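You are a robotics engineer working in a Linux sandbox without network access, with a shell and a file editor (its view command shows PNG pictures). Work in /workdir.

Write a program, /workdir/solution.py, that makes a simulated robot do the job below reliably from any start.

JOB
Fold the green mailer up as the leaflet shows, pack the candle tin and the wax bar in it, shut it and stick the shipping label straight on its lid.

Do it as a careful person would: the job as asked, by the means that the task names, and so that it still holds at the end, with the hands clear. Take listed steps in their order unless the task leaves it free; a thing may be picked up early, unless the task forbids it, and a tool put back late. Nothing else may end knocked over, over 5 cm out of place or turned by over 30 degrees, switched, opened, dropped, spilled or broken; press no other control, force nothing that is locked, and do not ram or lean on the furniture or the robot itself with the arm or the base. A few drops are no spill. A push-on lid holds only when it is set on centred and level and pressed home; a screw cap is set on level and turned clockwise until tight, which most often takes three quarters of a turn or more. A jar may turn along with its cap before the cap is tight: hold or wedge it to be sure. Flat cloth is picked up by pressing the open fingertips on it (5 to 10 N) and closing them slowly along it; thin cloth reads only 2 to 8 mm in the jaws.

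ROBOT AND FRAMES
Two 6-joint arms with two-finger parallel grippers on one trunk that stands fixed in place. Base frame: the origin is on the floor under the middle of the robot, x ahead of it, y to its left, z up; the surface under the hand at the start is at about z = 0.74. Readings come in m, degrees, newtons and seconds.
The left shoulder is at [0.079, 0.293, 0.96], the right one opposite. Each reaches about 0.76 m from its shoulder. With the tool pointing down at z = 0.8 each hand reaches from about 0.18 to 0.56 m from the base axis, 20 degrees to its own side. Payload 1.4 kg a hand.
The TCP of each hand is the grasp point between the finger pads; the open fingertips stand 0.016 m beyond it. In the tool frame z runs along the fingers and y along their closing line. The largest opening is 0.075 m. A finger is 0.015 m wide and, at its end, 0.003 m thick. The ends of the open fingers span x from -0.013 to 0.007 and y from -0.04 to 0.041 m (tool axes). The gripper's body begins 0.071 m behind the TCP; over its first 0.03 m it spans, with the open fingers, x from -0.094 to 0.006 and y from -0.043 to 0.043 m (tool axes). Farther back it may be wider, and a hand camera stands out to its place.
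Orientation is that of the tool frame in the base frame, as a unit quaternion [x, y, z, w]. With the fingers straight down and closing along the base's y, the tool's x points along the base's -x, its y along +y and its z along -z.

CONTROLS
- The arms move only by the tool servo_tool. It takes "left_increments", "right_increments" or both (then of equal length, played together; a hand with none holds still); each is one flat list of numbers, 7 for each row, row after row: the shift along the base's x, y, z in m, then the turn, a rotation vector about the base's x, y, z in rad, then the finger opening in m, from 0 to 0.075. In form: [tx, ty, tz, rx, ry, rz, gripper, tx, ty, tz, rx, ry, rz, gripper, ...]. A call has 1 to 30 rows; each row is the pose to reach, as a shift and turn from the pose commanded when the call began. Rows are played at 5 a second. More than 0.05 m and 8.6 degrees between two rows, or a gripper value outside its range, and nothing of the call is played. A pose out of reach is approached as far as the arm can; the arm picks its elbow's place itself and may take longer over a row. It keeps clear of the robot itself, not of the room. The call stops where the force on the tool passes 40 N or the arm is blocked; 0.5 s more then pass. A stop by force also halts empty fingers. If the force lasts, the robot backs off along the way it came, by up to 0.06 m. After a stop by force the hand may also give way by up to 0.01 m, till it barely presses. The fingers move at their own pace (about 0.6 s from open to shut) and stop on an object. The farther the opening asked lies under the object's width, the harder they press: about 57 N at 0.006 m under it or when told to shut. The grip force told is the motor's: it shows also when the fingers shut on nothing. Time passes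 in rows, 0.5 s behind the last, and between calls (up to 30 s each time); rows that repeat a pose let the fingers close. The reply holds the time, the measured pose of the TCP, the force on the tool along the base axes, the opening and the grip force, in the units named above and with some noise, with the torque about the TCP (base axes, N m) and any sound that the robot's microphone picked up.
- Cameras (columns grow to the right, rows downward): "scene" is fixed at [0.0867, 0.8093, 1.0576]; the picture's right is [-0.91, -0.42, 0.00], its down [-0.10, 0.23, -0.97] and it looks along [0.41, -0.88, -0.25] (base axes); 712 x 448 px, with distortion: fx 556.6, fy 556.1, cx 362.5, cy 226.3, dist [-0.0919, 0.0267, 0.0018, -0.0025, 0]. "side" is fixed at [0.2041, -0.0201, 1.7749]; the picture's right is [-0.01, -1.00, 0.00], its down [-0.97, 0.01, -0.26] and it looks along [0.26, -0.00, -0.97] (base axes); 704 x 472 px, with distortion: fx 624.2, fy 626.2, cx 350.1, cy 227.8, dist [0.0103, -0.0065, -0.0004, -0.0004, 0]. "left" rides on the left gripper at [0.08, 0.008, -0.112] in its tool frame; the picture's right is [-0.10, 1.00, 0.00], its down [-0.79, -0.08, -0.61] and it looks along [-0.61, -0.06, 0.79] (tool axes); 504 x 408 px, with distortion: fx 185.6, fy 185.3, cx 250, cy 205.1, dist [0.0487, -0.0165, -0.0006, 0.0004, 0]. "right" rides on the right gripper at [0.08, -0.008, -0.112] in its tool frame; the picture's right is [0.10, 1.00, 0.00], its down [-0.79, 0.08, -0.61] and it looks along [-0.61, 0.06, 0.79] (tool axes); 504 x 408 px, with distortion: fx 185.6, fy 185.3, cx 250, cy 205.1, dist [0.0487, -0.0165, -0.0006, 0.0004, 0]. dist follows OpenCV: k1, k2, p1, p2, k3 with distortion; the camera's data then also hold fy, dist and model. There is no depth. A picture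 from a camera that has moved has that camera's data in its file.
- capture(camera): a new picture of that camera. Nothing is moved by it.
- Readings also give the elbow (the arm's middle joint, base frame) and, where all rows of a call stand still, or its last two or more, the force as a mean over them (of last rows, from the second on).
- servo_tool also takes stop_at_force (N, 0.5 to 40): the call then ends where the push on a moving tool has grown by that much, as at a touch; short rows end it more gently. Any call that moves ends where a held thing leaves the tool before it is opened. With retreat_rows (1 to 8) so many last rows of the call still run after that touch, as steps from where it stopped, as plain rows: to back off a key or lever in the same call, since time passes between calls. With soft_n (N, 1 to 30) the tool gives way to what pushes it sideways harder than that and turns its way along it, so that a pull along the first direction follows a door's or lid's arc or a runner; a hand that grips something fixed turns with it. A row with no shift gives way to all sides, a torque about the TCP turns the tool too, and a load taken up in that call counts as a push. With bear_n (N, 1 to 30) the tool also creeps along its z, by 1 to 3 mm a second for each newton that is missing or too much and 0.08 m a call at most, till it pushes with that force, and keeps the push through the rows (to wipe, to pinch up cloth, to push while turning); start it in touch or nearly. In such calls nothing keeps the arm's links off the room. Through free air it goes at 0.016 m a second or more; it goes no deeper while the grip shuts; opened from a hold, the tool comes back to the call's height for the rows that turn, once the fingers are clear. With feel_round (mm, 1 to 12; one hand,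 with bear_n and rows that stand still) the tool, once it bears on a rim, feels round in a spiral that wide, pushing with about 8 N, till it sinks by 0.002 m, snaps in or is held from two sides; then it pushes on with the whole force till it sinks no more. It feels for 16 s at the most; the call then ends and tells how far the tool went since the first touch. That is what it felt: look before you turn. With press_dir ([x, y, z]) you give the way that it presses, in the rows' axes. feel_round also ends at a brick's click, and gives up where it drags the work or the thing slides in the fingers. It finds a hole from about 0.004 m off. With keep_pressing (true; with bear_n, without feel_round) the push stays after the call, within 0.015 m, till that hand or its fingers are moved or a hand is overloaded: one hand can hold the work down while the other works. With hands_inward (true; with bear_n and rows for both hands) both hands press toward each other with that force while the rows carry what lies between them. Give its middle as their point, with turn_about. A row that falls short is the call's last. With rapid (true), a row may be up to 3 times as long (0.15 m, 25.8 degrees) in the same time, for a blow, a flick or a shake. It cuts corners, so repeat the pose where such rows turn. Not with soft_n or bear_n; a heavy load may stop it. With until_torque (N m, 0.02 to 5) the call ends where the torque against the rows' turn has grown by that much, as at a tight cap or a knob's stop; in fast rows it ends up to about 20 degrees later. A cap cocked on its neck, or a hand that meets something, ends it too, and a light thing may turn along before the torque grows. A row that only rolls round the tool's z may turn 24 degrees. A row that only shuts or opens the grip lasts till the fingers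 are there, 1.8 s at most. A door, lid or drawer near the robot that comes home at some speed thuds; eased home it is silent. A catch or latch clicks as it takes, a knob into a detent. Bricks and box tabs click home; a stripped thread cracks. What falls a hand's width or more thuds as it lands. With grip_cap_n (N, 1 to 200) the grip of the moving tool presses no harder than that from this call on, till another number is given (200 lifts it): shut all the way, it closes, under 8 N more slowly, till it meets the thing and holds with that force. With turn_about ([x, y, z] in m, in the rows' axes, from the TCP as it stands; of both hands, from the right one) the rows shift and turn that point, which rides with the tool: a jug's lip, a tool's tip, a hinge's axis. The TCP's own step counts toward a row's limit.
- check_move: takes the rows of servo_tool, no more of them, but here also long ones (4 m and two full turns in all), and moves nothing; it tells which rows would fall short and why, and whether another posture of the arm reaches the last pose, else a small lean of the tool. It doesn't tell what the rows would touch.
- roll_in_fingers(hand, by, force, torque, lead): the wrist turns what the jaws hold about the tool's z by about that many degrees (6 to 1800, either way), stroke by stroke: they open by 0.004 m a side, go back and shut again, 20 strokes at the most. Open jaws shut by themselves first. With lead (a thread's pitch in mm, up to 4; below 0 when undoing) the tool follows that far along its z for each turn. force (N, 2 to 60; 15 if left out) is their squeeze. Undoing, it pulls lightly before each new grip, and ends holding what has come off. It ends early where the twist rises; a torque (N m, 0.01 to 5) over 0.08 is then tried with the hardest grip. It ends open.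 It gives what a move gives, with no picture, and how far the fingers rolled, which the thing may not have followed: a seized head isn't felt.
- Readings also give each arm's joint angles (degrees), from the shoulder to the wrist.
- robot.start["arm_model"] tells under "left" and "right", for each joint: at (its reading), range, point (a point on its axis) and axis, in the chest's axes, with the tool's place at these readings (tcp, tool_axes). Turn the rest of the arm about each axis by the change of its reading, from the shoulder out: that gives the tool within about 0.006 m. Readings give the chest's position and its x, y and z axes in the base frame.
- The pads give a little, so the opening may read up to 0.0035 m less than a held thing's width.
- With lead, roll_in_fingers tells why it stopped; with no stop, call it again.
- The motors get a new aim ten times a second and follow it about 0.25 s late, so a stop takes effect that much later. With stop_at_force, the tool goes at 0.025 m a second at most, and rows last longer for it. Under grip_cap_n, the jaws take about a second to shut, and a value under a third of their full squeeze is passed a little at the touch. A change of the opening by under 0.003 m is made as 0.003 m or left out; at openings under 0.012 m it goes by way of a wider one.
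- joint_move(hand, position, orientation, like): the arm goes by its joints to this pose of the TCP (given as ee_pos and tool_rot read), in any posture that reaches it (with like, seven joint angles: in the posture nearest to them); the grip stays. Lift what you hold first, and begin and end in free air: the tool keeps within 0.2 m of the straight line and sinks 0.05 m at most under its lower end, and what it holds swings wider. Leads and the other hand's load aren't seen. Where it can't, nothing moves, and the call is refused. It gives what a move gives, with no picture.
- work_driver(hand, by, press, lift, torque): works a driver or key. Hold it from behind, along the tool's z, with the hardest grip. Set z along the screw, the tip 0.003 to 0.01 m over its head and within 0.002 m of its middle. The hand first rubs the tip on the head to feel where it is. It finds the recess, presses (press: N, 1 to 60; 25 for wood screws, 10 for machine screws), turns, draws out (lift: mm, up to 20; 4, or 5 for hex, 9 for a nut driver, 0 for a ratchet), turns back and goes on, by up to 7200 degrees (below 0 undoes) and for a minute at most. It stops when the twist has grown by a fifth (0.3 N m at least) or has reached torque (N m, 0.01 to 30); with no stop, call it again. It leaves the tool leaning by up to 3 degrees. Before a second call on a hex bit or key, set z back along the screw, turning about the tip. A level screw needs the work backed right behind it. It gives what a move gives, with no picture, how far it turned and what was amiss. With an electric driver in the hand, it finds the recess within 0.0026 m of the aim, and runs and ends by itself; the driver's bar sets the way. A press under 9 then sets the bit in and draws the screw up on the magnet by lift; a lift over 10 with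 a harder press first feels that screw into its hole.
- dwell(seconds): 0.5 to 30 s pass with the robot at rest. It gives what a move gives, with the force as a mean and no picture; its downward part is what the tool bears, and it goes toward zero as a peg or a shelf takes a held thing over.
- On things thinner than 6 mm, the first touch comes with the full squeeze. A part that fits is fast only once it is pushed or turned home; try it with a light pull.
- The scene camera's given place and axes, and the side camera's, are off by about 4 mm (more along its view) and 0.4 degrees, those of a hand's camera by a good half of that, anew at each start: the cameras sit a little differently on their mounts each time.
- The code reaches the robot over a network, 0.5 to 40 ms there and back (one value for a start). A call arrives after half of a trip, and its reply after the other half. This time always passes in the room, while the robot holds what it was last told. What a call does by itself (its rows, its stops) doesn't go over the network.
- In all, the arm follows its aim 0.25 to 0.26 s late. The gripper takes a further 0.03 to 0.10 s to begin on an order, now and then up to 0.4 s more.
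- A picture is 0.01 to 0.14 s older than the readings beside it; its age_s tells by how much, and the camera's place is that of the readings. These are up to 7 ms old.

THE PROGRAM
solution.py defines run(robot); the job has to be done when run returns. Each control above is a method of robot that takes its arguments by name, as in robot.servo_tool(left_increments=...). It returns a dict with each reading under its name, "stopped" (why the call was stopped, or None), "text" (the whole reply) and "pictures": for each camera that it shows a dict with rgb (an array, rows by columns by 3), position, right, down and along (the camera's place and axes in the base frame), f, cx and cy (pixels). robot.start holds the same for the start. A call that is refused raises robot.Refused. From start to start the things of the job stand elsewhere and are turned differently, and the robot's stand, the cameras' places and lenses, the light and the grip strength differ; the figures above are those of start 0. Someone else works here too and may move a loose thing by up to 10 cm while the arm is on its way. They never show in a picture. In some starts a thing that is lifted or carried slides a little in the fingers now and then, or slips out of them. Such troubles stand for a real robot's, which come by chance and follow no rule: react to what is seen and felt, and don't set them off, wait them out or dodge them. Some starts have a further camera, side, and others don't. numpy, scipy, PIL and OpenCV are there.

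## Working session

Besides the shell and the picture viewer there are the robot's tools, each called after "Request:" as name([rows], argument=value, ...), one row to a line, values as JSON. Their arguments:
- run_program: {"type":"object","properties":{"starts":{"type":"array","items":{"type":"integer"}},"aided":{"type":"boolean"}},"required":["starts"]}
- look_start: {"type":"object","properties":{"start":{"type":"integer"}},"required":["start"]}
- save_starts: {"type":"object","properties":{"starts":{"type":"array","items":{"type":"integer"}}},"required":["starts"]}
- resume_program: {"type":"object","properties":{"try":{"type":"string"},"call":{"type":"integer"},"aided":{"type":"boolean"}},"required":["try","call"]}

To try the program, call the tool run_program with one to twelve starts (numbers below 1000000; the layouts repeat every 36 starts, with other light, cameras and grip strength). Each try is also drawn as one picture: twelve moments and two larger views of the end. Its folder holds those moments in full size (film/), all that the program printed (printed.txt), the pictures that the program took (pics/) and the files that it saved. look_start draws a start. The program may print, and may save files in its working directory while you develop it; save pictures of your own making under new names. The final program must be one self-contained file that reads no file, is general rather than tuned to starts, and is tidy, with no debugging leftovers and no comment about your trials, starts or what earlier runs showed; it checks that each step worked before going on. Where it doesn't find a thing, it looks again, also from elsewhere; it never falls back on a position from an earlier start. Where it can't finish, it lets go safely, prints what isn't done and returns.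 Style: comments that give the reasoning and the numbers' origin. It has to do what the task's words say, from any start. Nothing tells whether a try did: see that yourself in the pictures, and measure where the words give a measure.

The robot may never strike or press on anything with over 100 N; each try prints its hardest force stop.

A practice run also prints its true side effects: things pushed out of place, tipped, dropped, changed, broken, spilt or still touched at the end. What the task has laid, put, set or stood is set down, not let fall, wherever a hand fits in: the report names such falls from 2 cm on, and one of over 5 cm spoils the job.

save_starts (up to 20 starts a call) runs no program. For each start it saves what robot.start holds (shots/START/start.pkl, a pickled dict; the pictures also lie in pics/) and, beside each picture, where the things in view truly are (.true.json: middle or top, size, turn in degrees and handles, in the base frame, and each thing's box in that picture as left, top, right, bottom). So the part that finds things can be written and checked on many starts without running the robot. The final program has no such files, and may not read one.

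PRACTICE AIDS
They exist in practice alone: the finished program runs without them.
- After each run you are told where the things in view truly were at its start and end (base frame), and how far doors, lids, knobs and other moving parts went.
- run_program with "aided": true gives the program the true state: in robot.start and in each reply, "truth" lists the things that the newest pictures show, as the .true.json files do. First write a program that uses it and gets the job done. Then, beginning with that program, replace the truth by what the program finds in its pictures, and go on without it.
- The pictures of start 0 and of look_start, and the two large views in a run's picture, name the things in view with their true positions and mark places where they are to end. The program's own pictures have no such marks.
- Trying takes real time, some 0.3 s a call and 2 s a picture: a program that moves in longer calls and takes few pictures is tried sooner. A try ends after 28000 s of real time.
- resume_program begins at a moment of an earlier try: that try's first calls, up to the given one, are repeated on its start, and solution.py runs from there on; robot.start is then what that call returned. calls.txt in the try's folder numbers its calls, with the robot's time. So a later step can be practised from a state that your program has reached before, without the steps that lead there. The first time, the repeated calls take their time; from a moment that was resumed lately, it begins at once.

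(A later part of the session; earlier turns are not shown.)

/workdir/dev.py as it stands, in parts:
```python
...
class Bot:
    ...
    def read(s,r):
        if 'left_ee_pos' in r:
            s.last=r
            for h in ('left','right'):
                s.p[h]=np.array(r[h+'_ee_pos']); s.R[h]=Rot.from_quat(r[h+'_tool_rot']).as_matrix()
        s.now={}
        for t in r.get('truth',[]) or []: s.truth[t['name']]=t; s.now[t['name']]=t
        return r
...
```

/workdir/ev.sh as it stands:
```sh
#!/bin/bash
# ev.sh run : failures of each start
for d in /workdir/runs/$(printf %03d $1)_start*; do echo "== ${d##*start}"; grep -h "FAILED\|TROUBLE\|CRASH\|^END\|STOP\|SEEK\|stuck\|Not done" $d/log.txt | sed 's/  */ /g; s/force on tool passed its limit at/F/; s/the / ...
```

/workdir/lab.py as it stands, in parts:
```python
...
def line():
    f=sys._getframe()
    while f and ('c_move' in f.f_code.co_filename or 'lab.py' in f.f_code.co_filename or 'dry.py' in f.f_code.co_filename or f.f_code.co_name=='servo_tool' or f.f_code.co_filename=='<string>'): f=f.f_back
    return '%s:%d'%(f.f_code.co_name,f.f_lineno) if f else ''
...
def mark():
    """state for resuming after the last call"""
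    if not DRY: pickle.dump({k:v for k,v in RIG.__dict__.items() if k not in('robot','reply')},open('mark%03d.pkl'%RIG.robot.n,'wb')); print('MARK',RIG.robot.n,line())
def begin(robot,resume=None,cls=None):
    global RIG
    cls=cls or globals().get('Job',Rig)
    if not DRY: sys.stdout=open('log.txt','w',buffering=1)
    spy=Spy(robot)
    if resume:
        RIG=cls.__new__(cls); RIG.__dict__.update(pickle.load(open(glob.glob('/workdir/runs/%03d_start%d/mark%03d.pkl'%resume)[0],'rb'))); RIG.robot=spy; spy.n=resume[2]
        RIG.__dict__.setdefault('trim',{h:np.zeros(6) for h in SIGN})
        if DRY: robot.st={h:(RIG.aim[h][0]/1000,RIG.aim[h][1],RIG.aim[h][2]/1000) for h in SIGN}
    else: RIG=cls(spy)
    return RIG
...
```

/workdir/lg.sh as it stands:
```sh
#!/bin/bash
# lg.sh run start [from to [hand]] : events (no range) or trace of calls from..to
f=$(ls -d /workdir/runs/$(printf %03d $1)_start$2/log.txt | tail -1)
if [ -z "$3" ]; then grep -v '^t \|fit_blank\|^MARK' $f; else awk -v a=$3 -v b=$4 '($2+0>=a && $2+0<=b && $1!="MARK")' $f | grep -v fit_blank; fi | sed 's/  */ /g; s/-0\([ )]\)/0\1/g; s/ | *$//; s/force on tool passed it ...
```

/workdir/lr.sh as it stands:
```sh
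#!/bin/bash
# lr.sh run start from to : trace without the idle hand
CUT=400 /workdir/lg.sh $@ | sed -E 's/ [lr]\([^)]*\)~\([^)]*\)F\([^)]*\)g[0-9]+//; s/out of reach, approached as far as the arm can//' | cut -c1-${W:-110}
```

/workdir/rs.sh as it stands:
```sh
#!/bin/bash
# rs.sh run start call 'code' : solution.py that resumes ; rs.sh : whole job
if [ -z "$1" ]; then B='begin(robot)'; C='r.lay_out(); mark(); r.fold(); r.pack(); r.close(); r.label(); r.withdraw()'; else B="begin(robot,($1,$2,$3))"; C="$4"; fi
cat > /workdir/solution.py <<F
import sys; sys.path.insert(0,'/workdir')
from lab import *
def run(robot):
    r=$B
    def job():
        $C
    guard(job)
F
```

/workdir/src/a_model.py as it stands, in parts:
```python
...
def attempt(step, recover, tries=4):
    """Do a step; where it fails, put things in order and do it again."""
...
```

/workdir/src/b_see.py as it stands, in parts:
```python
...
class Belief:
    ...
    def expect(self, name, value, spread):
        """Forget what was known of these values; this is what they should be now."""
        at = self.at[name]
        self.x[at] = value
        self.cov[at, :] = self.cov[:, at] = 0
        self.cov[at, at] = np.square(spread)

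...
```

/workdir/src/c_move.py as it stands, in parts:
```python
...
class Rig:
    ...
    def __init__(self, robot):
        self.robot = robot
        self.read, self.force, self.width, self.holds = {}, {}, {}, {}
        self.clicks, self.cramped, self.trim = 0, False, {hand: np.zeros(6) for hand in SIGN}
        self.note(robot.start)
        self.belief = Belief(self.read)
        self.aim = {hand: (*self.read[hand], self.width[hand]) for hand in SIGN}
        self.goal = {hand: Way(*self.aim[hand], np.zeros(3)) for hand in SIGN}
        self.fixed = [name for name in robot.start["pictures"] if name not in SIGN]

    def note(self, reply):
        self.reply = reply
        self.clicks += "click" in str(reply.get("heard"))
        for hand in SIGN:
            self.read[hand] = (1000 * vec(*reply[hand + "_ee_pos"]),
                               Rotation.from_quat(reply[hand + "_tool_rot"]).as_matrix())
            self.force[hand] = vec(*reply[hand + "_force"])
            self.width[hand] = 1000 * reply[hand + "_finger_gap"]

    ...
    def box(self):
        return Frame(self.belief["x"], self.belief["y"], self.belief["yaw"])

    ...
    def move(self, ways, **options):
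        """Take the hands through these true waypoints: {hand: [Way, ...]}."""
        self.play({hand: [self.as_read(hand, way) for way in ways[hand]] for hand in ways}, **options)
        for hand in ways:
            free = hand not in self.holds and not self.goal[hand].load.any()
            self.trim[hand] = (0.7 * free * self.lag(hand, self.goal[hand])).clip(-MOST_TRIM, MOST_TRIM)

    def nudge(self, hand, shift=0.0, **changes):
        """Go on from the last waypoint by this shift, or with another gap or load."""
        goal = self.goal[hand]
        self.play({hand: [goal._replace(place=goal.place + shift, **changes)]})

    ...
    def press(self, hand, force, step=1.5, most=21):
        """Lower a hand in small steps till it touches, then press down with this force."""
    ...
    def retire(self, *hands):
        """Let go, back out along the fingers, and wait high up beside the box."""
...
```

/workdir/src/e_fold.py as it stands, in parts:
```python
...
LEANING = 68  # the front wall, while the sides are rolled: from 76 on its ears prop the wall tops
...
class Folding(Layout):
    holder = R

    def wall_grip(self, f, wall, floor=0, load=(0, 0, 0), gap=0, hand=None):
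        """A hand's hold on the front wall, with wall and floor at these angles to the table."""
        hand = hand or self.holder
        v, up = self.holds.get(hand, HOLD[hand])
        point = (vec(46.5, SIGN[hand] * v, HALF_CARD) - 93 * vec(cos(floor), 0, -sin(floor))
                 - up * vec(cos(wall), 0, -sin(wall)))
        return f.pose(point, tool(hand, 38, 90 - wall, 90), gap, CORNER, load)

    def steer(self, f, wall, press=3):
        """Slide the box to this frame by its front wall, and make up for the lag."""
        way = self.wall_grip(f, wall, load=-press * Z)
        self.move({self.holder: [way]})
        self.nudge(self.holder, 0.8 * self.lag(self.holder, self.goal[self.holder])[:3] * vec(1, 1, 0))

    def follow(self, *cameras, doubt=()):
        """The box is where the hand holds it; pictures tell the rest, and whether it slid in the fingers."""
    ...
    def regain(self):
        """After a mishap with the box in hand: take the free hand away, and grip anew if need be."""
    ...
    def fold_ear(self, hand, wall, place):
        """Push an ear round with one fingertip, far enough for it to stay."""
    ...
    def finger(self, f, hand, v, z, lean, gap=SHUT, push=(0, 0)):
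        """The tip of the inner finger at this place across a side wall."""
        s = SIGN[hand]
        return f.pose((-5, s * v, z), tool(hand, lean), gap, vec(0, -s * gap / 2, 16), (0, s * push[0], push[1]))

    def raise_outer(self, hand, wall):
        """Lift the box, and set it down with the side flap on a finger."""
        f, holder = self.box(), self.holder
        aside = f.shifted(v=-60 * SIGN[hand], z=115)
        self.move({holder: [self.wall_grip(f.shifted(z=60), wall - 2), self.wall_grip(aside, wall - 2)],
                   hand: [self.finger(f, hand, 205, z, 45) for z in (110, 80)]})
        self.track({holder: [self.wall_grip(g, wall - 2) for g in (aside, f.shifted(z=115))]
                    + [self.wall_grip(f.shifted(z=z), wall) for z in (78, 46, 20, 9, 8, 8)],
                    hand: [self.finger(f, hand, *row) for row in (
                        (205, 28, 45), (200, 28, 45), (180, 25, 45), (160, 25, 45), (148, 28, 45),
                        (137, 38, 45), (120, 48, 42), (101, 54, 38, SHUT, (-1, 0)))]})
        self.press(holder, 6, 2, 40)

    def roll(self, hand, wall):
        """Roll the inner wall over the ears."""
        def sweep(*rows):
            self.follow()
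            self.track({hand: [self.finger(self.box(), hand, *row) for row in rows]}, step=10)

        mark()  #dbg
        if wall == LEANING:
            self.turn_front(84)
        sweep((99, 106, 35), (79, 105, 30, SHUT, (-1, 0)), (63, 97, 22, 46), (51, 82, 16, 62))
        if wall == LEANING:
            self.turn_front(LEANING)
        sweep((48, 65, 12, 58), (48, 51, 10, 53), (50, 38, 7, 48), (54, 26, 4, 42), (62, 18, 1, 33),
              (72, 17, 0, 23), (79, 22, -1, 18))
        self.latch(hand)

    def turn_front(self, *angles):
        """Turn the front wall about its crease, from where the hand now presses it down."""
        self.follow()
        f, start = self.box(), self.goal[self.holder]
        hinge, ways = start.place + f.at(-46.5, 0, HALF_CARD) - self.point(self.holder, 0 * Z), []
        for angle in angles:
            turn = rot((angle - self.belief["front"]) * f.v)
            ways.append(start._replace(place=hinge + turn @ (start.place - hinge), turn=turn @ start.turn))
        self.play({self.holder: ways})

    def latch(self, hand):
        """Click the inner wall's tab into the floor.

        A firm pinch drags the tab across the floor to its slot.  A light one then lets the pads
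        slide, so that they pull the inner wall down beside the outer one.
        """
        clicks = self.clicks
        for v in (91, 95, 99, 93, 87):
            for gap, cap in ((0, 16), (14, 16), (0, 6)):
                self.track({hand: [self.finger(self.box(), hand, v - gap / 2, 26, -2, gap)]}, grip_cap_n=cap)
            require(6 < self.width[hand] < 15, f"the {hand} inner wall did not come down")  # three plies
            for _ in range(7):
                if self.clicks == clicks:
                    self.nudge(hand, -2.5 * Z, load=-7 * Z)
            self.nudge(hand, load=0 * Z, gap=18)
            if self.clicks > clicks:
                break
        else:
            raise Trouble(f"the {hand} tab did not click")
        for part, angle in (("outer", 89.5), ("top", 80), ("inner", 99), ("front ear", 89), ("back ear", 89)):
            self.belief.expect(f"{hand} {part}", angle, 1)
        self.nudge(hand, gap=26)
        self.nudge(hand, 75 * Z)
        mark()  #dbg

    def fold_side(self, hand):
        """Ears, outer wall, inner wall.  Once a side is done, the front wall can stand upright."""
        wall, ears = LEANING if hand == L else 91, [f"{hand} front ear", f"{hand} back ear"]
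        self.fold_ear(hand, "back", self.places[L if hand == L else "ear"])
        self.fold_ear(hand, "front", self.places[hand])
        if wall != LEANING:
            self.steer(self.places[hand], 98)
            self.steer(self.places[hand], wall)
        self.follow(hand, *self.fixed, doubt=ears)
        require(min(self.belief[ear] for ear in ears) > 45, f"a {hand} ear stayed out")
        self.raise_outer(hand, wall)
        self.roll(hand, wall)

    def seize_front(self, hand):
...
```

```bash
cd /workdir; ./lg.sh 100 11 | grep -v "^ *see\|chose\|saw" | tail -22 | cut -c1-130; ./lr.sh 100 11 386 440 | grep -v "latch:29[0-9] R(.*g[0-9]*$" | cut -c1-120 | head -48
```

```text
plan edge 248 fl(385 -40 5)37/35 ba(360 -40)66/16 le(380 -40)52/29 ea(370 -40)28/32 ri(375 -30)20/24 st(360 -30)80/15 sh(430 0)99/
 EXTRA 264 latch:285 {'heard': 'click'}
 STOP 350 sweep:254 (right hand): held thing left tool; commanded 
 STOP 353 sweep:254 (right hand): held thing left tool; commanded 
 FAILED 388 the right tab did not click ('latch', 294)
 FAILED 468 the right tab did not click ('latch', 294)
 EXTRA 520 latch:289 {'heard': 'click'}
 SEEK 548 (0 0 0 0 0 -4)
 inside candle tin 69.0
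 inside candle tin 668.0
 inside wax bar 2.0
 inside wax bar 598.0
 flap (43 96) [42.1, 98.0]
 sheet 798 0.82 (-2 6 4)
 sheet 802 0.82 (-1 5 4)
 stuck 884 0.9 (0 1 0)
 snap 893 
END 893 lab(-3 -21 64 1) lid=92 tuck=88 F=89 B=91 Lwing=94 Rwing=92
386 latch:289 R(-10 -88 22)~(3 3 -7)F(3 -1 29)g9 | Rtop=74
387 latch:289 R(-11 -89 20)~(4 4 -8)F(4 -2 31)g9
388 latch:290 R(-10 -86 9)~(2 1 3)F(-2 0 -1)g18 | Rin=104
 FAILED 388 the right tab did not click ('latch', 294)
389 regain:171 R(-9 -86 9)~(1 1 2)F(0 -1 0)g34
390 regain:171 R(-5 -85 47)~(-2 1 4)F(0 0 -2)g34
391 regain:171 R(-1 -83 161)~(-5 -1 2)F(0 0 -1)g34
392 regain:171 R(-48 -197 180)~(0 0 0)F(2 0 0)g31
393 steer:24 L(-54 54 41)~(6 3 2)F(2 0 2)g3 | (372 -37 8 9 -1)
394 steer:25 L(-52 55 41)~(6 2 2)F(-3 1 3)g2
 chose 397 B 46>58/46
 see 397 follow:41 419 F=80/90 B=56/46 Rfe=72/89? Rout=-0/90 Rtop=0/75 Rin=0/104 err(5 3 -2 1 -4 0) 
398 steer:24 L(-60 53 38)~(3 2 2)F(1 2 3)g3 | (365 -44 16 21 0)
399 steer:25 L(-59 54 39)~(4 2 2)F(1 -1 3)g2
400 steer:24 L(-58 54 38)~(2 3 2)F(-2 -3 3)g2 | (369 -37 18 22 0)
401 steer:25 L(-57 55 38)~(1 2 2)F(0 -3 1)g2 | (372 -33 16 22 1)
402 steer:24 L(-49 54 43)~(-11 4 0)F(-2 2 4)g3 | F=91 (396 -36 2 2 1)
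403 steer:25 L(-51 54 42)~(-13 4 1)F(4 -2 2)g3 | (389 -34 0 1 0)
404 steer:24 L(-48 54 41)~(3 1 2)F(3 0 5)g3 | (374 -34 0 0 0)
405 steer:25 L(-47 55 41)~(5 1 2)F(-2 1 2)g2
 chose 408 Rfe 72>72/89 Rbe 61>85/nan
 see 408 follow:41 472 Rfe=72/89? Rout=-0/90 Rtop=0/75 Rin=0/104 err(1 1 -1 0 0 0) 
409 raise_outer:241 L(-49 55 154)~(3 -4 3)F(0 0 -3)g2 R(-12 -270 79)~(-1 0 -1)F(0 0 2)g4 | (376 31 112 2 1)
410 raise_outer:243 L(-49 55 154)~(3 -4 3)F(0 -1 -1)g2 R(-16 -269 31)~(3 0 -4)F(0 0 3)g4
411 raise_outer:243 L(-47 56 156)~(6 -4 3)F(-3 2 -1)g2 R(4 -200 25)~(0 1 0)F(2 -1 1)g4 | (370 -35 116 1 -1)
412 raise_outer:243 L(-46 56 122)~(5 -3 1)F(0 0 2)g2 R(-8 -179 21)~(3 2 2)F(2 -2 -2)g4 | (375 -35 80 1 0)
413 raise_outer:243 L(-47 55 88)~(5 -4 2)F(-1 0 2)g2 R(-9 -160 21)~(3 1 3)F(3 -1 -3)g4 | (377 -34 46 1 0)
414 raise_outer:243 L(-48 55 62)~(5 -5 2)F(0 0 1)g2 R(-7 -150 27)~(2 1 2)F(3 -1 -3)g4 | (377 -32 20 2 0)
415 raise_outer:243 L(-48 55 51)~(3 -4 2)F(-1 0 1)g2 R(-10 -133 37)~(1 -1 2)F(3 -2 -3)g4 | (380 -35 10 1 0)
416 raise_outer:243 L(-48 55 52)~(1 -3 0)F(-1 1 1)g2 R(-11 -114 51)~(1 -4 -1)F(2 0 -2)g4 | F=90
417 raise_outer:243 L(-48 56 50)~(0 -3 1)F(-4 2 1)g2 R(-11 -97 55)~(2 -4 -2)F(4 0 -3)g4
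418 raise_outer:248 L(-48 55 47)~(1 -3 2)F(-2 1 1)g2 | (379 -34 6 1 0)
419 raise_outer:248 L(-48 55 46)~(2 -4 2)F(0 1 2)g2 | (378 -34 4 1 0)
420 raise_outer:248 L(-48 55 44)~(2 -4 1)F(-1 0 2)g2
421 raise_outer:248 L(-49 56 42)~(2 -3 1)F(-1 0 2)g2
422 raise_outer:248 L(-48 55 41)~(1 -3 0)F(0 0 2)g2 | (379 -35 0 1 0)
423 raise_outer:248 L(-48 55 40)~(1 -2 0)F(-3 3 8)g2
424 raise_outer:248 L(-48 54 41)~(1 0 1)F(-1 3 16)g2
425 sweep:254 R(-8 -102 101)~(0 -2 3)F(1 -1 -2)g4
426 sweep:254 R(-8 -79 106)~(1 -4 -1)F(-1 0 -2)g4
427 sweep:254 R(-9 -85 91)~(1 -2 -3)F(-4 -1 0)g46
428 sweep:254 R(-8 -81 74)~(0 -2 -3)F(-4 -1 1)g62
429 sweep:254 R(-10 -78 59)~(1 -1 -3)F(-4 -1 1)g58
430 sweep:254 R(-10 -76 47)~(2 1 -3)F(0 0 2)g54
431 sweep:254 R(-11 -74 34)~(3 0 -2)F(-3 -2 1)g47
432 sweep:254 R(-8 -75 24)~(2 0 -2)F(-4 -2 2)g43
433 sweep:254 R(-7 -78 17)~(0 -1 -1)F(-3 -2 1)g33
434 sweep:254 R(-10 -84 15)~(2 0 1)F(3 2 -1)g23
```

```bash
cd /workdir; python3 - <<'E'
import glob,re
# pushes needed per latch, in the recent aided runs
for d in sorted(glob.glob('runs/099_*')+glob.glob('runs/10[0124]_*')):
    L=open(d+'/log.txt').read().split('\n'); out=[];n=0;rin=None;last={}
    for l in L:
        for k,v in re.findall(r'([LR](?:in|top))=(-?\d+)',l): last[k]=int(v)
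        if l.startswith('t ') and ' latch:' in l:
            n+=1; h='L' if ' L(' in l else 'R'
            if n==3: rin='%s%d/%d'%(h,last.get(h+'in',0),last.get(h+'top',0))
        elif l.startswith('t ') and n and 'latch' not in l: out.append('%s:%d'%(rin,n)); n=0
    print(d[5:].replace('_start','/'),*out,end=' | ')
E
```

```text
099/10 L110/71:33 R104/76:12 | 099/11 L110/70:10 R107/73:13 | 099/12 L108/70:13 R109/70:13 | 099/13 L109/72:18 R110/70:18 | 099/14 R0/1:19 R101/78:6 | 099/5 L104/76:10 | 099/6 L112/69:11 R107/72:23 | 099/7 L101/78:10 R108/72:13 | 099/8 L112/69:9 R110/70:29 | 099/9 | 100/11 L101/80:6 R112/70:33 R106/0:33 R103/0:7 | 100/12 L107/74:12 R112/69:9 | 100/13 L101/80:6 R107/73:12 | 100/15 L101/78:12 R112/69:10 | 100/16 L109/71:13 R108/70:24 | 100/17 L110/71:18 R101/79:7 | 100/18 L101/78:7 R101/78:11 | 100/19 | 100/24 | 100/27 L112/68:9 R111/69:9 | 100/5 L105/75:13 R107/74:13 | 100/9 L111/69:10 R109/71:10 | 101/19 | 101/216 L109/71:23 R107/73:12 | 101/236 R0/1:25 R103/77:12 | 101/237 L108/70:9 R110/69:9 | 101/238 L110/70:19 R106/74:13 | 101/239 L111/69:10 R102/77:17 | 101/24 L101/78:8 R111/70:10 | 101/241 L109/71:19 R111/69:12 | 101/244 | 101/245 L110/70:13 R111/69:8 | 101/246 L106/73:13 R103/76:13 | 101/251 L106/74:13 R111/69:10 | 102/244 L110/70:11 R102/77:12 | 104/1010 L101/78:13 R110/69:44 | 
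```

```bash
cd /workdir; cat runs/{099,100,101,102,104}_start*/log.txt | grep EXTRA | sed -E 's/ *EXTRA [0-9]+ ([a-z_<>]+):[0-9]+ /\1 /' | cut -c1-70 | sort | uniq -c | sort -rn | head -14; echo; cat runs/{099,100,101,102,104}_start*/log.txt | grep "STOP" | sed -E 's/ *STOP [0-9]+ ([a-z_<>]+):[0-9]+ /\1 /' | cut -c1-50 | sort | uniq -c | sort -rn | head -14; echo;  cat runs/{099,100,101,102,104}_start*/log.txt | grep "FAILED\|TROUBLE" | sed -E 's/ *FAILED [0-9]+ //; s/, [0-9]+\)$/)/' | cut -c1-120 | sort | uniq -c | sort -rn | head -30; sed -n 1,75p src/a_model.py | grep -v "^$" | sed -n 1,32p
```

```text
    176 dab {'left hand out of reach, approached as far as the arm can': "row 
     77 raise_back {'left hand out of reach, approached as far as the arm can'
     70 take_label {'right hand out of reach, approached as far as the arm can
     61 latch {'heard': 'click'}
     49 start_front {'right hand out of reach, approached as far as the arm ca
     24 fold_ear {'right hand out of reach, approached as far as the arm can':
     20 withdraw {'right hand out of reach, approached as far as the arm can':
     18 <lambda> {'left hand out of reach, approached as far as the arm can': 
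     13 regain {'left hand out of reach, approached as far as the arm can': "r
     12 view_lid {'left hand out of reach, approached as far as the arm can': 
      7 crease_wing {'left hand out of reach, approached as far as the arm can
      6 lay_label {'right hand out of reach, approached as far as the arm can'
      5 stand_off {'right hand out of reach, approached as far as the arm can'
      5 pin {'left hand out of reach, approached as far as the arm can': 'row 

     29 sweep (right hand): held thing left tool; commande
     13 sweep (left hand): held thing left tool; commanded
     12 take_front (right hand): held thing left tool; com
      7 fold_ears (right hand): force on tool passed its l
      5 prise_ear (left hand): force on tool passed its li
      5 prise_ear  (left hand): force on tool passed its l
      2 latch (left hand): held thing left tool; commanded
      1 take_up d): held thing left tool; commanded pose i
      1 put_in (left hand): held thing left tool; commande
      1 press_lid (right hand): held thing left tool; comm
      1 pick (left hand): held thing left tool; commanded 
      1 crease_wing (right hand): held thing left tool; co
      1 close_once (right hand): held thing left tool; com

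     15 the fingers missed the ear ('require')
     12 the left hand found nothing to press on ('dab')
      5 the lid did not stay shut ('require')
      5 the fingers missed the wax bar ('require')
      5 TROUBLE the left hand found nothing to press on
      4 the wax bar is out of reach ('require')
      4 the left hand found nothing to press on ('raise_back')
      4 the left hand found nothing to press on ('pin')
      4 the label is not in the fingers ('require')
      4 the arm was stopped (stopped in row 2 (right hand): the force on the tool passed its limit ('fold_ears')
      3 the arm was stopped (stopped in row 12 (left hand): the force on the tool passed its limit ('prise_ear')
      3 the arm was stopped (stopped in row 1 (right hand): the force on the tool passed its limit ('fold_ears')
      3 TROUBLE the fingers missed the ear
      2 the right tab did not click ('latch')
      2 the right hand found nothing to press on ('raise_outer')
      2 the fingers missed the candle tin ('require')
      2 the back wall did not snap upright ('require')
      2 the arm was stopped (stopped in row 11 (left hand): the force on the tool passed its limit ('prise_ear')
      1 the wax bar slipped ('require')
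      1 the fingers missed the tuck flap ('require')
      1 the back wall stayed down ('require')
      1 the arm was stopped (stopped in row 7 (left hand): the held thing left the tool; the comma ('put_in')
      1 the arm was stopped (stopped in row 7 (left hand): the force on the tool passed its limit  ('prise_ear')
      1 the arm was stopped (stopped in row 5 (left hand): the force on the tool passed its limit  ('prise_ear')
      1 the arm was stopped (stopped in row 4 (left hand): the force on the tool passed its limit  ('prise_ear')
      1 the arm was stopped (stopped in row 3 (left hand): the held thing left the tool; the comma ('pick')
      1 the arm was stopped (stopped in row 2 (left hand): the force on the tool passed its limit  ('prise_ear')
      1 the arm was stopped (stopped in row 1 (left hand): the force on the tool passed its limit  ('prise_ear')
      1 TROUBLE the wax bar is out of reach
      1 TROUBLE the lid did not stay shut
"""Fold the green mailer, pack it, shut it and label it.
Lengths are in mm and angles in degrees, except at the robot's interface.  The box frame has
its origin under the middle of the floor panel, u towards the lid, v to the left, z up.
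"""
import re
from collections import namedtuple
from contextlib import suppress
from functools import cached_property
from itertools import product
import cv2
import numpy as np
from scipy.ndimage import binary_opening, distance_transform_edt, map_coordinates
from scipy.spatial.transform import Rotation
L, R = "left", "right"
SIGN = {L: 1, R: -1}
OTHER = {L: R, R: L}
X, Y, Z = np.eye(3)
TABLE = 740.0
class Trouble(Exception):
    """A step did not work."""
def require(condition, otherwise):
    if not condition:
        raise Trouble(otherwise)
def attempt(step, recover, tries=4):
    """Do a step; where it fails, put things in order and do it again."""
    for left in range(tries - 1, -1, -1):
        try:
            if left < tries - 1:
                recover()
            return step()
        except Trouble as trouble:
            failed(trouble)  #dbg
```

```bash
cd /workdir; sed -n 75,140p src/a_model.py; grep -n "def choose" -A34 src/b_see.py | cut -d- -f2- ; grep -n "def expect" -A22 src/b_see.py | cut -d- -f2-
```

```text
def rotvec(m):
    return np.degrees(Rotation.from_matrix(m).as_rotvec())


# ------------------------------------------------------------------------------ the blank

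def blank_panels():
    """(name, parent, point on the crease, direction away from it, outline) of each panel.

    The outlines were measured in rectified hand-camera pictures of the flat blank.
    """
    def whole(half):
        return half + [(u, -v) for u, v in half[::-1]]

    panels = [
        ("floor", None, (0, 0), (1, 0), whole([(46.5, 93), (-46.5, 93)])),
        ("front", "floor", (-46.5, 0), (-1, 0),
         whole([(-46.5, 90), (-109.5, 90), (-109.5, 11), (-101, 7), (-98.5, 0.1)])),
        ("back", "floor", (46.5, 0), (1, 0), whole([(109.5, 90), (46.5, 90)])),
        ("lid", "back", (109.5, 0), (1, 0), whole([(199, 82.5), (109.5, 82.5)])),
        ("tuck", "lid", (199, 0), (1, 0),
         whole([(255, 57), (253.5, 64.7), (249, 71), (242.7, 75.5), (235, 77), (199, 77)])),
    ]
    ear = [(106, 90), (106, 108), (91, 132), (52, 132), (50, 128), (50, 90)]
    wing = [(191, 82.5), (173, 136), (148, 136), (136, 127), (125, 115), (116, 100), (111, 82.5)]
    for side, s in SIGN.items():
        for name, parent, v0, outline in (
                ("front ear", "front", 90, [(-u, v) for u, v in ear[::-1]]),
                ("back ear", "back", 90, ear),
                ("wing", "lid", 82.5, wing),
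                ("outer", "floor", 93, [(48, 93), (48, 156), (-48, 156), (-48, 93)]),
                ("top", side + " outer", 156, [(44, 156), (44, 163), (-44, 163), (-44, 156)]),
                ("inner", side + " top", 163, [(44, 163), (41.5, 224), (-41.5, 224), (-44, 163)])):
            panels.append((f"{side} {name}", parent, (0, s * v0), (0, s),
                           [(u, s * v) for u, v in outline[::s]]))
    return panels


PANELS = blank_panels()
PANEL = {p[0]: k for k, p in enumerate(PANELS)}
HALF_CARD = 1.5
CHART_ZERO = 260


def blank_chart():
    """The flat blank as a picture of panel numbers, a pixel a mm, -1 where there is no card."""
    chart = np.full((2 * CHART_ZERO, 2 * CHART_ZERO), -1, np.int16)
    for k, panel in enumerate(PANELS):
        corners = np.round((np.array(panel[4])[:, ::-1] + CHART_ZERO) * 16).astype(np.int32)
        cv2.fillPoly(chart, [corners], k, shift=4)
    return chart


def blank_rim(spacing=4.0):
    """Points along the panels' borders: panel number, place and outward direction."""
    rim = []
    for k, panel in enumerate(PANELS):
        corners = np.c_[panel[4], np.zeros(len(panel[4]))]
        for a, b in zip(corners, np.roll(corners, -1, 0)):
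            n = int(np.linalg.norm(b - a) / spacing)
            rim += [(k, a + (b - a) * (i + 1) / (n + 1), np.cross(unit(b - a), Z))
                    for i in range(n if n > 1 else 0)]
    return [np.array(column) for column in zip(*rim)]


273:    def choose(self, pics, names):
        """Take for these creases the angles that together explain the pictures best.

        Where they show little, the expected angles win: a degree off them costs 6 mm squared.
        """
        area = self.misfit(pics, names)
        best = expected = vec(*(self[name] for name in names))
        most = vec(*(180 if "ear" in name or "wing" in name else 125 for name in names))
        for steps in (range(-126, 127, 18), range(-12, 13, 6)):
            trials = best + np.array(list(product(steps, repeat=len(names))))
            best = min(trials[np.all((trials > -45) & (trials < most), 1)],
                       key=lambda angles: area(angles) + 6 * np.abs(angles - expected).sum())
        for name, angle in zip(names, best):
            if abs(angle - self[name]) > 12:  # anything less is left to the fit, which is finer
                self.expect(name, angle, 3)
            self.loosen(name, 4)

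    def seek(self, pics):
        """Follow the box if the pictures show it well away from where it should be."""
        names = ("x", "y", "yaw")
        area = self.misfit(pics, names)
        best = start = vec(*(self[name] for name in names))
        moves = np.vstack([level_grid((-1, 0, 1), (-1, 0, 1), 0).reshape(-1, 3), 0.3 * Z, -0.3 * Z])
        for step in (80, 40, 40, 20, 20, 10, 10, 10, 5):
            best = min(best + step * moves, key=area)
        if np.linalg.norm((best - start) * vec(1, 1, 3)) > 12 and area(best) < 0.8 * area(start):
            self.expect("box", (*best[:2], TABLE, 0, 0, best[2]), (8, 8, 0.5, 0.5, 0.5, 3))


MAP_CELL = 4.0
MAP_X, MAP_Y = np.arange(-100, 1000, MAP_CELL), np.arange(-700, 800, MAP_CELL)


def from_above(pic, image, height=TABLE):
    """An image of this picture laid on a level plane, on the grid MAP_X by MAP_Y."""
109:    def expect(self, name, value, spread):
        """Forget what was known of these values; this is what they should be now."""
        at = self.at[name]
        self.x[at] = value
        self.cov[at, :] = self.cov[:, at] = 0
        self.cov[at, at] = np.square(spread)

    def loosen(self, name, spread):
        self.cov[self.at[name], self.at[name]] += np.square(spread)

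    def kept(self, hand, axes):
        """Share of the play last seen that still holds in another posture."""
        return 0.9 * np.exp(-np.sum((axes - self.posture[hand]) ** 2))

    def true_pose(self, hand, place, turn, load):
        axes, points = joint_axes(hand, place, turn)
        errors = self[hand + " offset"] + self.kept(hand, axes) * self[hand + " play"]
        errors -= self.GIVE * strain(axes, points, place + turn @ TIP, load)
        extra, shift = bent(axes, points, errors)
        return extra @ place + shift + self[hand + " shift"], extra @ turn

    def read_pose(self, hand, place, turn, load):
        """What the arm has to read for its tool to be truly at this pose."""
```

```bash
cd /workdir; cat sub.py; cat > /tmp/e.py <<'E'
import re
p='/workdir/src/e_fold.py'; s=open(p).read()
def sub(a,b):
    global s
    assert s.count(a)==1,(s.count(a),a); s=s.replace(a,b)
sub('''    holder = R

''','''    holder = R
    rolling = None  # the side whose inner wall has been creased over

''')
sub('''                        (137, 38, 45), (120, 48, 42), (101, 54, 38, SHUT, (-1, 0)))]})
        self.press(holder, 6, 2, 40)

    def roll(self, hand, wall):
        """Roll the inner wall over the ears."""
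        def sweep(*rows):
            self.follow()
            self.track({hand: [self.finger(self.box(), hand, *row) for row in rows]}, step=10)

        mark()  #dbg
        if wall == LEANING:
            self.turn_front(84)
        sweep((99, 106, 35), (79, 105, 30, SHUT, (-1, 0)), (63, 97, 22, 46), (51, 82, 16, 62))
        if wall == LEANING:
            self.turn_front(LEANING)
        sweep((48, 65, 12, 58), (48, 51, 10, 53), (50, 38, 7, 48), (54, 26, 4, 42), (62, 18, 1, 33),
              (72, 17, 0, 23), (79, 22, -1, 18))
        self.latch(hand)
''','''                        (137, 38, 45), (120, 48, 42), (101, 54, 38, SHUT, (-1, 0)))]})
        self.hold_down()

    def hold_down(self):
        self.press(self.holder, 6, 2, 40)

    def sweep(self, hand, *rows):
        """Take the inner finger through these rows.

        A half-rolled wall springs back once it is let go, so after a stop the finger goes straight on.
        """
        self.follow()
        for way in [self.finger(self.box(), hand, *row) for row in rows]:
            attempt(partial(self.track, {hand: [way]}, step=10), self.hold_down, 3)

    def roll(self, hand, wall, approach):
        """Roll the inner wall over the ears, from these first rows of the finger on."""
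        mark()  #dbg
        if wall == LEANING:
            self.turn_front(84)
        self.sweep(hand, *approach, (51, 82, 16, 62))
        self.rolling = hand
        if wall == LEANING:
            self.turn_front(LEANING)
        self.sweep(hand, (48, 65, 12, 58), (48, 51, 10, 53), (50, 38, 7, 48), (54, 26, 4, 42), (62, 18, 1, 33),
                   (72, 17, 0, 23), (79, 22, -1, 18))
        self.latch(hand)

    def roll_again(self, hand, wall):
        """Come at a half-rolled wall from the side, with the jaws wide open.

        A finger from above would flatten it.  Leaning by 45 degrees, the outer finger is 53 mm
        lower than the inner one: it props the outer wall up while the other passes over the top.
        """
        for part, angle in (("outer", 60), ("top", 55), ("inner", 45)):  # what the creases spring back to
            self.belief.expect(f"{hand} {part}", angle, 10)
        self.steer(self.places[hand], wall)
        self.follow(hand, *self.fixed, doubt=[f"{hand} outer", f"{hand} inner"])
        self.move({hand: [self.finger(self.box(), hand, 150, z, 45, 75) for z in (150, 95)]})
        self.hold_down()
        self.roll(hand, wall, [(120, 88, 45, 75), (85, 90, 45, 75), (63, 92, 45, 75), (52, 94, 33, 70)])
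''')
sub('''        clicks = self.clicks
        for v in''','''        for v in''')
sub("if self.clicks == clicks:","if not self.clicked:")
sub("if self.clicks > clicks:","if self.clicked:")
sub('''        self.nudge(hand, 75 * Z)
''','''        self.nudge(hand, 75 * Z)
        self.clicked = False
''')
sub('''        self.fold_ear(hand, "back", self''','''        if self.rolling == hand:
            return self.roll_again(hand, wall)
        self.fold_ear(hand, "back", self''')
sub('''        self.roll(hand, wall)
''','''        self.roll(hand, wall, [(99, 106, 35), (79, 105, 30, SHUT, (-1, 0)), (63, 97, 22, 46)])
''')
sub('''        self.rolling = hand
''','''        if self.rolling != hand:
            self.rolling, self.clicked = hand, False
''')
sub('''        self.nudge(hand, 75 * Z)
        self.clicked = False
''','''        self.nudge(hand, 75 * Z)
''')
open(p,'w').write(s)
p='/workdir/src/c_move.py'; s=open(p).read()
sub("self.clicks, self.cramped, self.trim = 0, False,","self.clicked, self.cramped, self.trim = False, False,")
sub('self.clicks += "click"','self.clicked |= "click"')
open(p,'w').write(s)
p='/workdir/src/a_model.py'; s=open(p).read()
sub("import cached_property","import cached_property, partial")
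open(p,'w').write(s)
E
python3 /tmp/e.py; grep -n "clicks\|\bpartial\b" src/*.py lab.py dry.py | cut -c1-120
sed -i "s/        RIG.__dict__.setdefault('trim'/        RIG.__dict__.setdefault('clicked',False); RIG.__dict__.setdefault('trim'/" lab.py
cat >> lab.py <<'E'
FIRST=[(99, 106, 35), (79, 105, 30, SHUT, (-1, 0)), (63, 97, 22, 46)]
def spoil(r,hand,after):
    """practice: give the roll up after so many of its rows, then recover as the job does"""
    wall=LEANING if hand==L else 91; count=[0]; orig=r.track
    class Quit(Exception): pass
    def track(*a,**k):
        if count[0]==after: raise Quit
        count[0]+=1; return orig(*a,**k)
    cls=type(r); old=cls.track; cls.track=lambda self,*a,**k: track(*a,**k)
    try: r.roll(hand,wall,FIRST)
    except Quit: print('  QUIT',r.robot.n)
    cls.track=old
    r.regain(); attempt(lambda: r.fold_side(hand), r.regain, 2); r.retire(hand)
E
./rs.sh 104 1010 290 'spoil(r,R,10)'
```

```text
def sub(p,*pairs):
    p='/workdir/src/'+p if '/' not in p and p[1]=='_' else p
    s=open(p).read()
    for a,b in zip(pairs[::2],pairs[1::2]):
        assert s.count(a)==1,(p,a,s.count(a)); s=s.replace(a,b)
    open(p,'w').write(s)
def cut(p,a,b,new):
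    p='/workdir/src/'+p; s=open(p).read(); assert s.count(a)==1,(a,s.count(a)); i=s.index(a); j=s.index(b,i+1) if b else len(s)
    open(p,'w').write(s[:i]+new+s[j:])
src/a_model.py:9:from functools import cached_property, partial
src/e_fold.py:275:            attempt(partial(self.track, {hand: [way]}, step=10), self.hold_down, 3)
```

Request:
resume_program(try="104_start1010", call=290, aided=true)

```text
start 1010: the program ran to its end; ended at 397 s after 77 calls; force stops 0; side effects: sp mailer front is still touched; sp mailer right front ear is still touched; picture: runs/108_start1010/film.png
truly, at the start (base frame, m): green mailer middle [0.474, -0.016, 0.741], turned -78.0 degrees; candle tin middle [0.685, 0.241, 0.75], turned -6.0 degrees; green mailer inside top [0.478, -0.015, 0.743], turned -78.0 degrees; wax bar middle [0.546, 0.28, 0.749], turned 140.0 degrees; shipping label middle [0.536, -0.326, 0.815], turned -71.0 degrees; green mailer front wall middle [0.398, -0.032, 0.741], turned to 0.0 degrees (shut 90.0, open 0.0); green mailer right front ear middle [0.423, -0.139, 0.741], turned to -0.0 degrees (shut 90.0, open 0.0); green mailer left front ear middle [0.377, 0.076, 0.741], turned to -0.0 degrees (shut 90.0, open 0.0); green mailer right outer wall middle [0.501, -0.138, 0.741], turned to -0.0 degrees (shut 90.0, open 0.0); green mailer right wall top middle [0.508, -0.172, 0.741], turned to -0.0 degrees (shut 90.0, open 0.0); green mailer right inner wall middle [0.515, -0.205, 0.741], turned to -0.0 degrees (shut 90.0, open 0.0); green mailer left outer wall middle [0.448, 0.106, 0.741], turned to -0.0 degrees (shut 90.0, open 0.0); green mailer back wall middle [0.551, 0.001, 0.741], turned to -0.0 degrees (shut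 90.0, open 0.0); green mailer right back ear middle [0.572, -0.107, 0.741], turned to 0.0 degrees (shut 90.0, open 0.0); green mailer left wall top middle [0.441, 0.141, 0.741], turned to -0.0 degrees (shut 90.0, open 0.0); green mailer left back ear middle [0.526, 0.108, 0.741], turned to 0.0 degrees (shut 90.0, open 0.0)
truly, at the end (base frame, m): green mailer middle [0.402, 0.076, 0.742], turned -90.0 degrees; candle tin middle [0.685, 0.241, 0.75], turned -6.0 degrees; green mailer inside top [0.406, 0.076, 0.743], turned -90.0 degrees; wax bar middle [0.546, 0.28, 0.749], turned 140.0 degrees; shipping label middle [0.536, -0.326, 0.815], turned -71.0 degrees; green mailer right front ear middle [0.376, -0.013, 0.772], turned to 93.4 degrees (shut 90.0, open 0.0); green mailer left front ear middle [0.376, 0.166, 0.772], turned to 89.4 degrees (shut 90.0, open 0.0); green mailer right inner wall middle [0.402, -0.046, 0.75], turned to 53.9 degrees (shut 90.0, open 0.0); green mailer left wall top middle [0.403, 0.166, 0.805], turned to 79.8 degrees (shut 90.0, open 0.0); green mailer left inner wall middle [0.403, 0.162, 0.775], turned to 99.4 degrees (shut 90.0, open 0.0); green mailer right outer wall middle [0.402, -0.049, 0.742], turned to -0.3 degrees (shut 90.0, open 0.0); green mailer left outer wall middle [0.403, 0.169, 0.773], turned to 89.6 degrees (shut 90.0, open 0.0); green mailer front wall middle [0.356, 0.076, 0.773], turned to 89.2 degrees (shut 90.0, open 0.0); green mailer right back ear middle [0.466, -0.033, 0.768], turned to 24.2 degrees (shut 90.0, open 0.0); green mailer right wall top middle [0.402, -0.079, 0.745], turned to 120.8 degrees (shut 90.0, open 0.0); green mailer left back ear middle [0.459, 0.166, 0.776], turned to 89.1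 degrees (shut 90.0, open 0.0)
truly, parts that move: green mailer front wall turns from 90 (shut) to 0 (open) degrees: 0 at the start, -27 to 111.3 on the way, 89.2 at the end; green mailer right front ear turns from 90 (shut) to 0 (open) degrees: -0 at the start, -0 to 153 on the way, 93.4 at the end; green mailer left front ear turns from 90 (shut) to 0 (open) degrees: -0 at the start, -0 to 158.2 on the way, 89.4 at the end; green mailer right outer wall turns from 90 (shut) to 0 (open) degrees: -0 at the start, -7.6 to 90.4 on the way, -0.3 at the end; green mailer right wall top turns from 90 (shut) to 0 (open) degrees: -0 at the start, -0 to 156.1 on the way, 120.8 at the end; green mailer right inner wall turns from 90 (shut) to 0 (open) degrees: -0 at the start, -30.5 to 77.1 on the way, 53.9 at the end; green mailer left outer wall turns from 90 (shut) to 0 (open) degrees: -0 at the start, -4 to 90.6 on the way, 89.6 at the end; green mailer back wall turns from 90 (shut) to 0 (open) degrees: -0 at the start, -0 to 122 on the way, 41.8 at the end
```

```bash
cd /workdir; ./lr.sh 108 1010 299 345 | cut -c1-125; ./ev.sh 108
```

```text
299 attempt:39 R(-8 -73 17)~(2 -2 -2)F(1 1 2)g33 | Rin=52 Rtop=99
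 STOP 300 attempt:39 (right hand): held thing left tool; commanded 
300 attempt:39 R(-8 -78 17)~(3 -2 -2)F(-1 -1 1)g22 | Rin=77 Rtop=88
301 attempt:39 L(-52 58 42)~(0 -1 1)F(1 1 14)g3
302 attempt:39 R(-8 -79 17)~(2 -2 -2)F(-6 -4 2)g22
 QUIT 302
303 regain:186 R(-7 -79 17)~(1 -2 -2)F(-1 0 2)g38 | Rin=69
304 regain:186 R(-5 -78 51)~(-2 -3 4)F(1 0 -2)g38 | Rtop=72 Rin=54 Rout=84 Rbe=85
305 regain:186 R(0 -77 164)~(-7 -4 0)F(-5 -3 -1)g38 | Rin=40 B=46 Rtop=51 Rfe=85
306 regain:186 R(-73 -199 179)~(1 3 1)F(3 1 1)g32
307 steer:25 L(-57 57 41)~(5 1 2)F(2 1 0)g3 | (397 73 6 9 -1)
308 steer:26 L(-56 59 42)~(4 1 1)F(-2 0 4)g3 | (401 73 8 9 -1)
 chose 311 B 46>46/46
 see 311 follow:42 469 F=80/89 B=55/46 Rfe=72/85? Rtop=0/51 Rin=0/40 err(0 5 -1 0 -4 0) 
312 steer:25 L(-53 59 43)~(-7 1 1)F(-2 0 2)g3 | (410 74 2 1 0)
313 steer:26 L(-53 58 42)~(-4 1 2)F(4 -1 0)g3 | (400 76 0 0 0)
 chose 316 Rout 60>60/nan Rin 45>45/40
 see 316 follow:42 620 Rfe=72/85? Rtop=57/51? Rin=45/40? err(-4 4 -1 0 0 0) 
317 roll_again:301 R(-11 -175 69)~(3 2 0)F(-1 0 2)g75 | Rout=50 Rbe=62
318 hold_down:266 L(-53 58 42)~(-2 1 0)F(0 1 4)g3
319 hold_down:266 L(-53 58 41)~(-3 1 -1)F(-1 1 9)g3
320 hold_down:266 L(-52 58 41)~(0 -1 0)F(-2 0 16)g3
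321 attempt:39 R(-9 -143 61)~(2 2 0)F(-1 0 2)g75
322 attempt:39 R(-10 -107 65)~(2 1 -2)F(-4 -2 1)g75
323 attempt:39 R(-9 -86 65)~(1 2 0)F(-4 -2 1)g75 | Rout=59 Rbe=66
324 attempt:39 R(-5 -73 74)~(-3 -2 1)F(1 0 -3)g70 | Rout=76 Rfe=88 Rbe=79
325 attempt:39 R(-6 -73 76)~(-4 -4 -2)F(-4 -3 1)g62 | Rout=66 Rbe=71
326 attempt:39 R(-9 -74 65)~(-4 -2 -7)F(0 -4 10)g59 | Rin=33 Rtop=80 Rfe=86 Rout=58 Rbe=65
327 attempt:39 R(-9 -90 48)~(-4 16 -5)F(3 -8 11)g53 | Rin=6 Rfe=83 Rtop=112 Rout=39 Rbe=62
328 attempt:39 R(-10 -102 31)~(-4 38 0)F(0 -16 10)g49 | Rin=7 Rfe=80 Rout=20 Rtop=119 Rbe=60
329 attempt:39 R(-10 -108 23)~(-4 46 1)F(3 -16 8)g44 | Rout=12 Rfe=76 Rtop=122 Rbe=51
330 attempt:39 R(-14 -109 21)~(0 44 -2)F(-1 -15 7)g32 | Rin=5 Rfe=64 Rout=2 Rtop=128 Rbe=41
331 attempt:39 R(-14 -113 20)~(2 42 -3)F(8 -8 12)g26 | Rin=-11 Rfe=57 Rout=0 Rtop=141 Rbe=47
332 attempt:39 R(-14 -116 21)~(4 41 0)F(6 -7 7)g20 | Rin=-30 Rfe=50 Rtop=156
333 latch:323 R(-13 -116 25)~(2 38 2)F(-1 -13 1)g20 | Rin=-15 Rout=2 Rtop=140
334 latch:323 R(-13 -117 24)~(2 38 3)F(8 -6 2)g19 | Rfe=48
335 latch:323 R(-13 -116 26)~(2 37 3)F(-2 -12 0)g20 | Rin=-11 Rtop=137
 FAILED 335 the right inner wall did not come down ('require', 30)
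336 regain:186 R(-13 -103 26)~(2 25 3)F(0 -6 1)g45 | Rin=1 Rfe=62 Rout=4 Rtop=130
337 regain:186 R(-9 -82 62)~(-3 2 5)F(1 1 -2)g45 | Rin=6 Rfe=80 Rout=27 Rtop=109 Rbe=60
338 regain:186 R(-5 -77 165)~(-6 -2 -1)F(-5 -4 -1)g45 | Rin=4 B=42 Rtop=81
339 regain:186 R(-77 -202 179)~(3 4 1)F(3 1 0)g29 | lid=3
340 steer:25 L(-58 58 41)~(4 1 2)F(1 2 2)g3 | (393 74 8 10 0)
341 steer:26 L(-57 59 41)~(4 1 2)F(-5 0 3)g3
 chose 344 B 48>48/42
 see 344 follow:42 486 F=81/89 B=51/42 Rfe=72/79? Rtop=57/81? Rin=44/4? err(-1 5 -1 0 -5 0) 
345 steer:25 L(-52 59 42)~(-6 1 1)F(-2 -1 2)g3 | Rfe=79 (408 74 0 1 0)
== 1010
 STOP 300 attempt:39 (right hand): held thing left tool; commanded 
 FAILED 335 right inner wall did not come down ('require', 30)
 FAILED 367 right inner wall did not come down ('require', 30)
TROUBLE right inner wall did not come down
```

```bash
cd /workdir; cat > /tmp/e.py <<'E'
from sub import *
sub('e_fold.py','self.sweep(hand, *approach, (51, 82, 16, 62))','self.sweep(hand, *approach)',
'[(120, 88, 45, 75), (85, 90, 45, 75), (63, 92, 45, 75), (52, 94, 33, 70)]','[(120, 88, 45, 75), (85, 90, 45, 75), (63, 92, 45, 75), (47, 90, 43, 72), (46, 74, 28, 62)]',
'[(99, 106, 35), (79, 105, 30, SHUT, (-1, 0)), (63, 97, 22, 46)]','[(99, 106, 35), (79, 105, 30, SHUT, (-1, 0)), (63, 97, 22, 46), (51, 82, 16, 62)]')
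sub('/workdir/lab.py','(63, 97, 22, 46)]','(63, 97, 22, 46), (51, 82, 16, 62)]',"or f.f_code.co_name=='servo_tool'","or f.f_code.co_name in('servo_tool','attempt')")
E
PYTHONPATH=/workdir python3 /tmp/e.py; ./rs.sh 104 1010 290 'spoil(r,R,10)'
```

```text
(no output)
```

Request:
resume_program(try="104_start1010", call=290, aided=true)

```text
start 1010: the program ran to its end; ended at 386 s after 71 calls; force stops 0; side effects: sp mailer front is still touched; picture: runs/109_start1010/film.png
truly, at the start (base frame, m): green mailer middle [0.474, -0.016, 0.741], turned -78.0 degrees; candle tin middle [0.685, 0.241, 0.75], turned -6.0 degrees; green mailer inside top [0.478, -0.015, 0.743], turned -78.0 degrees; wax bar middle [0.546, 0.28, 0.749], turned 140.0 degrees; shipping label middle [0.536, -0.326, 0.815], turned -71.0 degrees; green mailer front wall middle [0.398, -0.032, 0.741], turned to 0.0 degrees (shut 90.0, open 0.0); green mailer right front ear middle [0.423, -0.139, 0.741], turned to -0.0 degrees (shut 90.0, open 0.0); green mailer left front ear middle [0.377, 0.076, 0.741], turned to -0.0 degrees (shut 90.0, open 0.0); green mailer right outer wall middle [0.501, -0.138, 0.741], turned to -0.0 degrees (shut 90.0, open 0.0); green mailer right wall top middle [0.508, -0.172, 0.741], turned to -0.0 degrees (shut 90.0, open 0.0); green mailer right inner wall middle [0.515, -0.205, 0.741], turned to -0.0 degrees (shut 90.0, open 0.0); green mailer left outer wall middle [0.448, 0.106, 0.741], turned to -0.0 degrees (shut 90.0, open 0.0); green mailer back wall middle [0.551, 0.001, 0.741], turned to -0.0 degrees (shut 90.0, open 0.0); green mailer right back ear middle [0.572, -0.107, 0.741], turned to 0.0 degrees (shut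 90.0, open 0.0); green mailer left wall top middle [0.441, 0.141, 0.741], turned to -0.0 degrees (shut 90.0, open 0.0); green mailer left back ear middle [0.526, 0.108, 0.741], turned to 0.0 degrees (shut 90.0, open 0.0)
truly, at the end (base frame, m): green mailer middle [0.4, 0.071, 0.742], turned -91.0 degrees; candle tin middle [0.685, 0.241, 0.75], turned -6.0 degrees; green mailer inside top [0.404, 0.071, 0.743], turned -91.0 degrees; wax bar middle [0.546, 0.28, 0.749], turned 140.0 degrees; shipping label middle [0.536, -0.326, 0.815], turned -71.0 degrees; green mailer left wall top middle [0.401, 0.162, 0.805], turned to 79.8 degrees (shut 90.0, open 0.0); green mailer left inner wall middle [0.401, 0.158, 0.775], turned to 99.5 degrees (shut 90.0, open 0.0); green mailer left outer wall middle [0.401, 0.165, 0.773], turned to 89.6 degrees (shut 90.0, open 0.0); green mailer front wall middle [0.352, 0.072, 0.773], turned to 88.8 degrees (shut 90.0, open 0.0); green mailer left back ear middle [0.453, 0.161, 0.777], turned to 89.1 degrees (shut 90.0, open 0.0); green mailer back wall middle [0.468, 0.071, 0.765], turned to 46.4 degrees (shut 90.0, open 0.0); green mailer right front ear middle [0.372, -0.018, 0.772], turned to 89.4 degrees (shut 90.0, open 0.0); green mailer right inner wall middle [0.399, -0.015, 0.775], turned to 98.9 degrees (shut 90.0, open 0.0); green mailer right wall top middle [0.398, -0.019, 0.805], turned to 80.4 degrees (shut 90.0, open 0.0); green mailer right outer wall middle [0.398, -0.022, 0.773], turned to 89.6 degrees (shut 90.0, open 0.0); green mailer left lid wing middle [0.519, 0.175, 0.821], turned to 0.5 degrees (shut 90.0, open 0.0)
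truly, parts that move: green mailer front wall turns from 90 (shut) to 0 (open) degrees: 0 at the start, 0 to 89.4 on the way, 88.8 at the end; green mailer right front ear turns from 90 (shut) to 0 (open) degrees: -0 at the start, -0 to 90 on the way, 89.4 at the end; green mailer left front ear turns from 90 (shut) to 0 (open) degrees: -0 at the start, -0 to -0 on the way, -0 at the end; green mailer right outer wall turns from 90 (shut) to 0 (open) degrees: -0 at the start, -0 to 90.4 on the way, 89.6 at the end; green mailer right wall top turns from 90 (shut) to 0 (open) degrees: -0 at the start, -0 to 98.9 on the way, 80.4 at the end; green mailer right inner wall turns from 90 (shut) to 0 (open) degrees: -0 at the start, -0 to 111 on the way, 98.9 at the end; green mailer left outer wall turns from 90 (shut) to 0 (open) degrees: -0 at the start, -0 to 89.6 on the way, 89.6 at the end; green mailer back wall turns from 90 (shut) to 0 (open) degrees: -0 at the start, -0 to 46.4 on the way, 46.4 at the end
```

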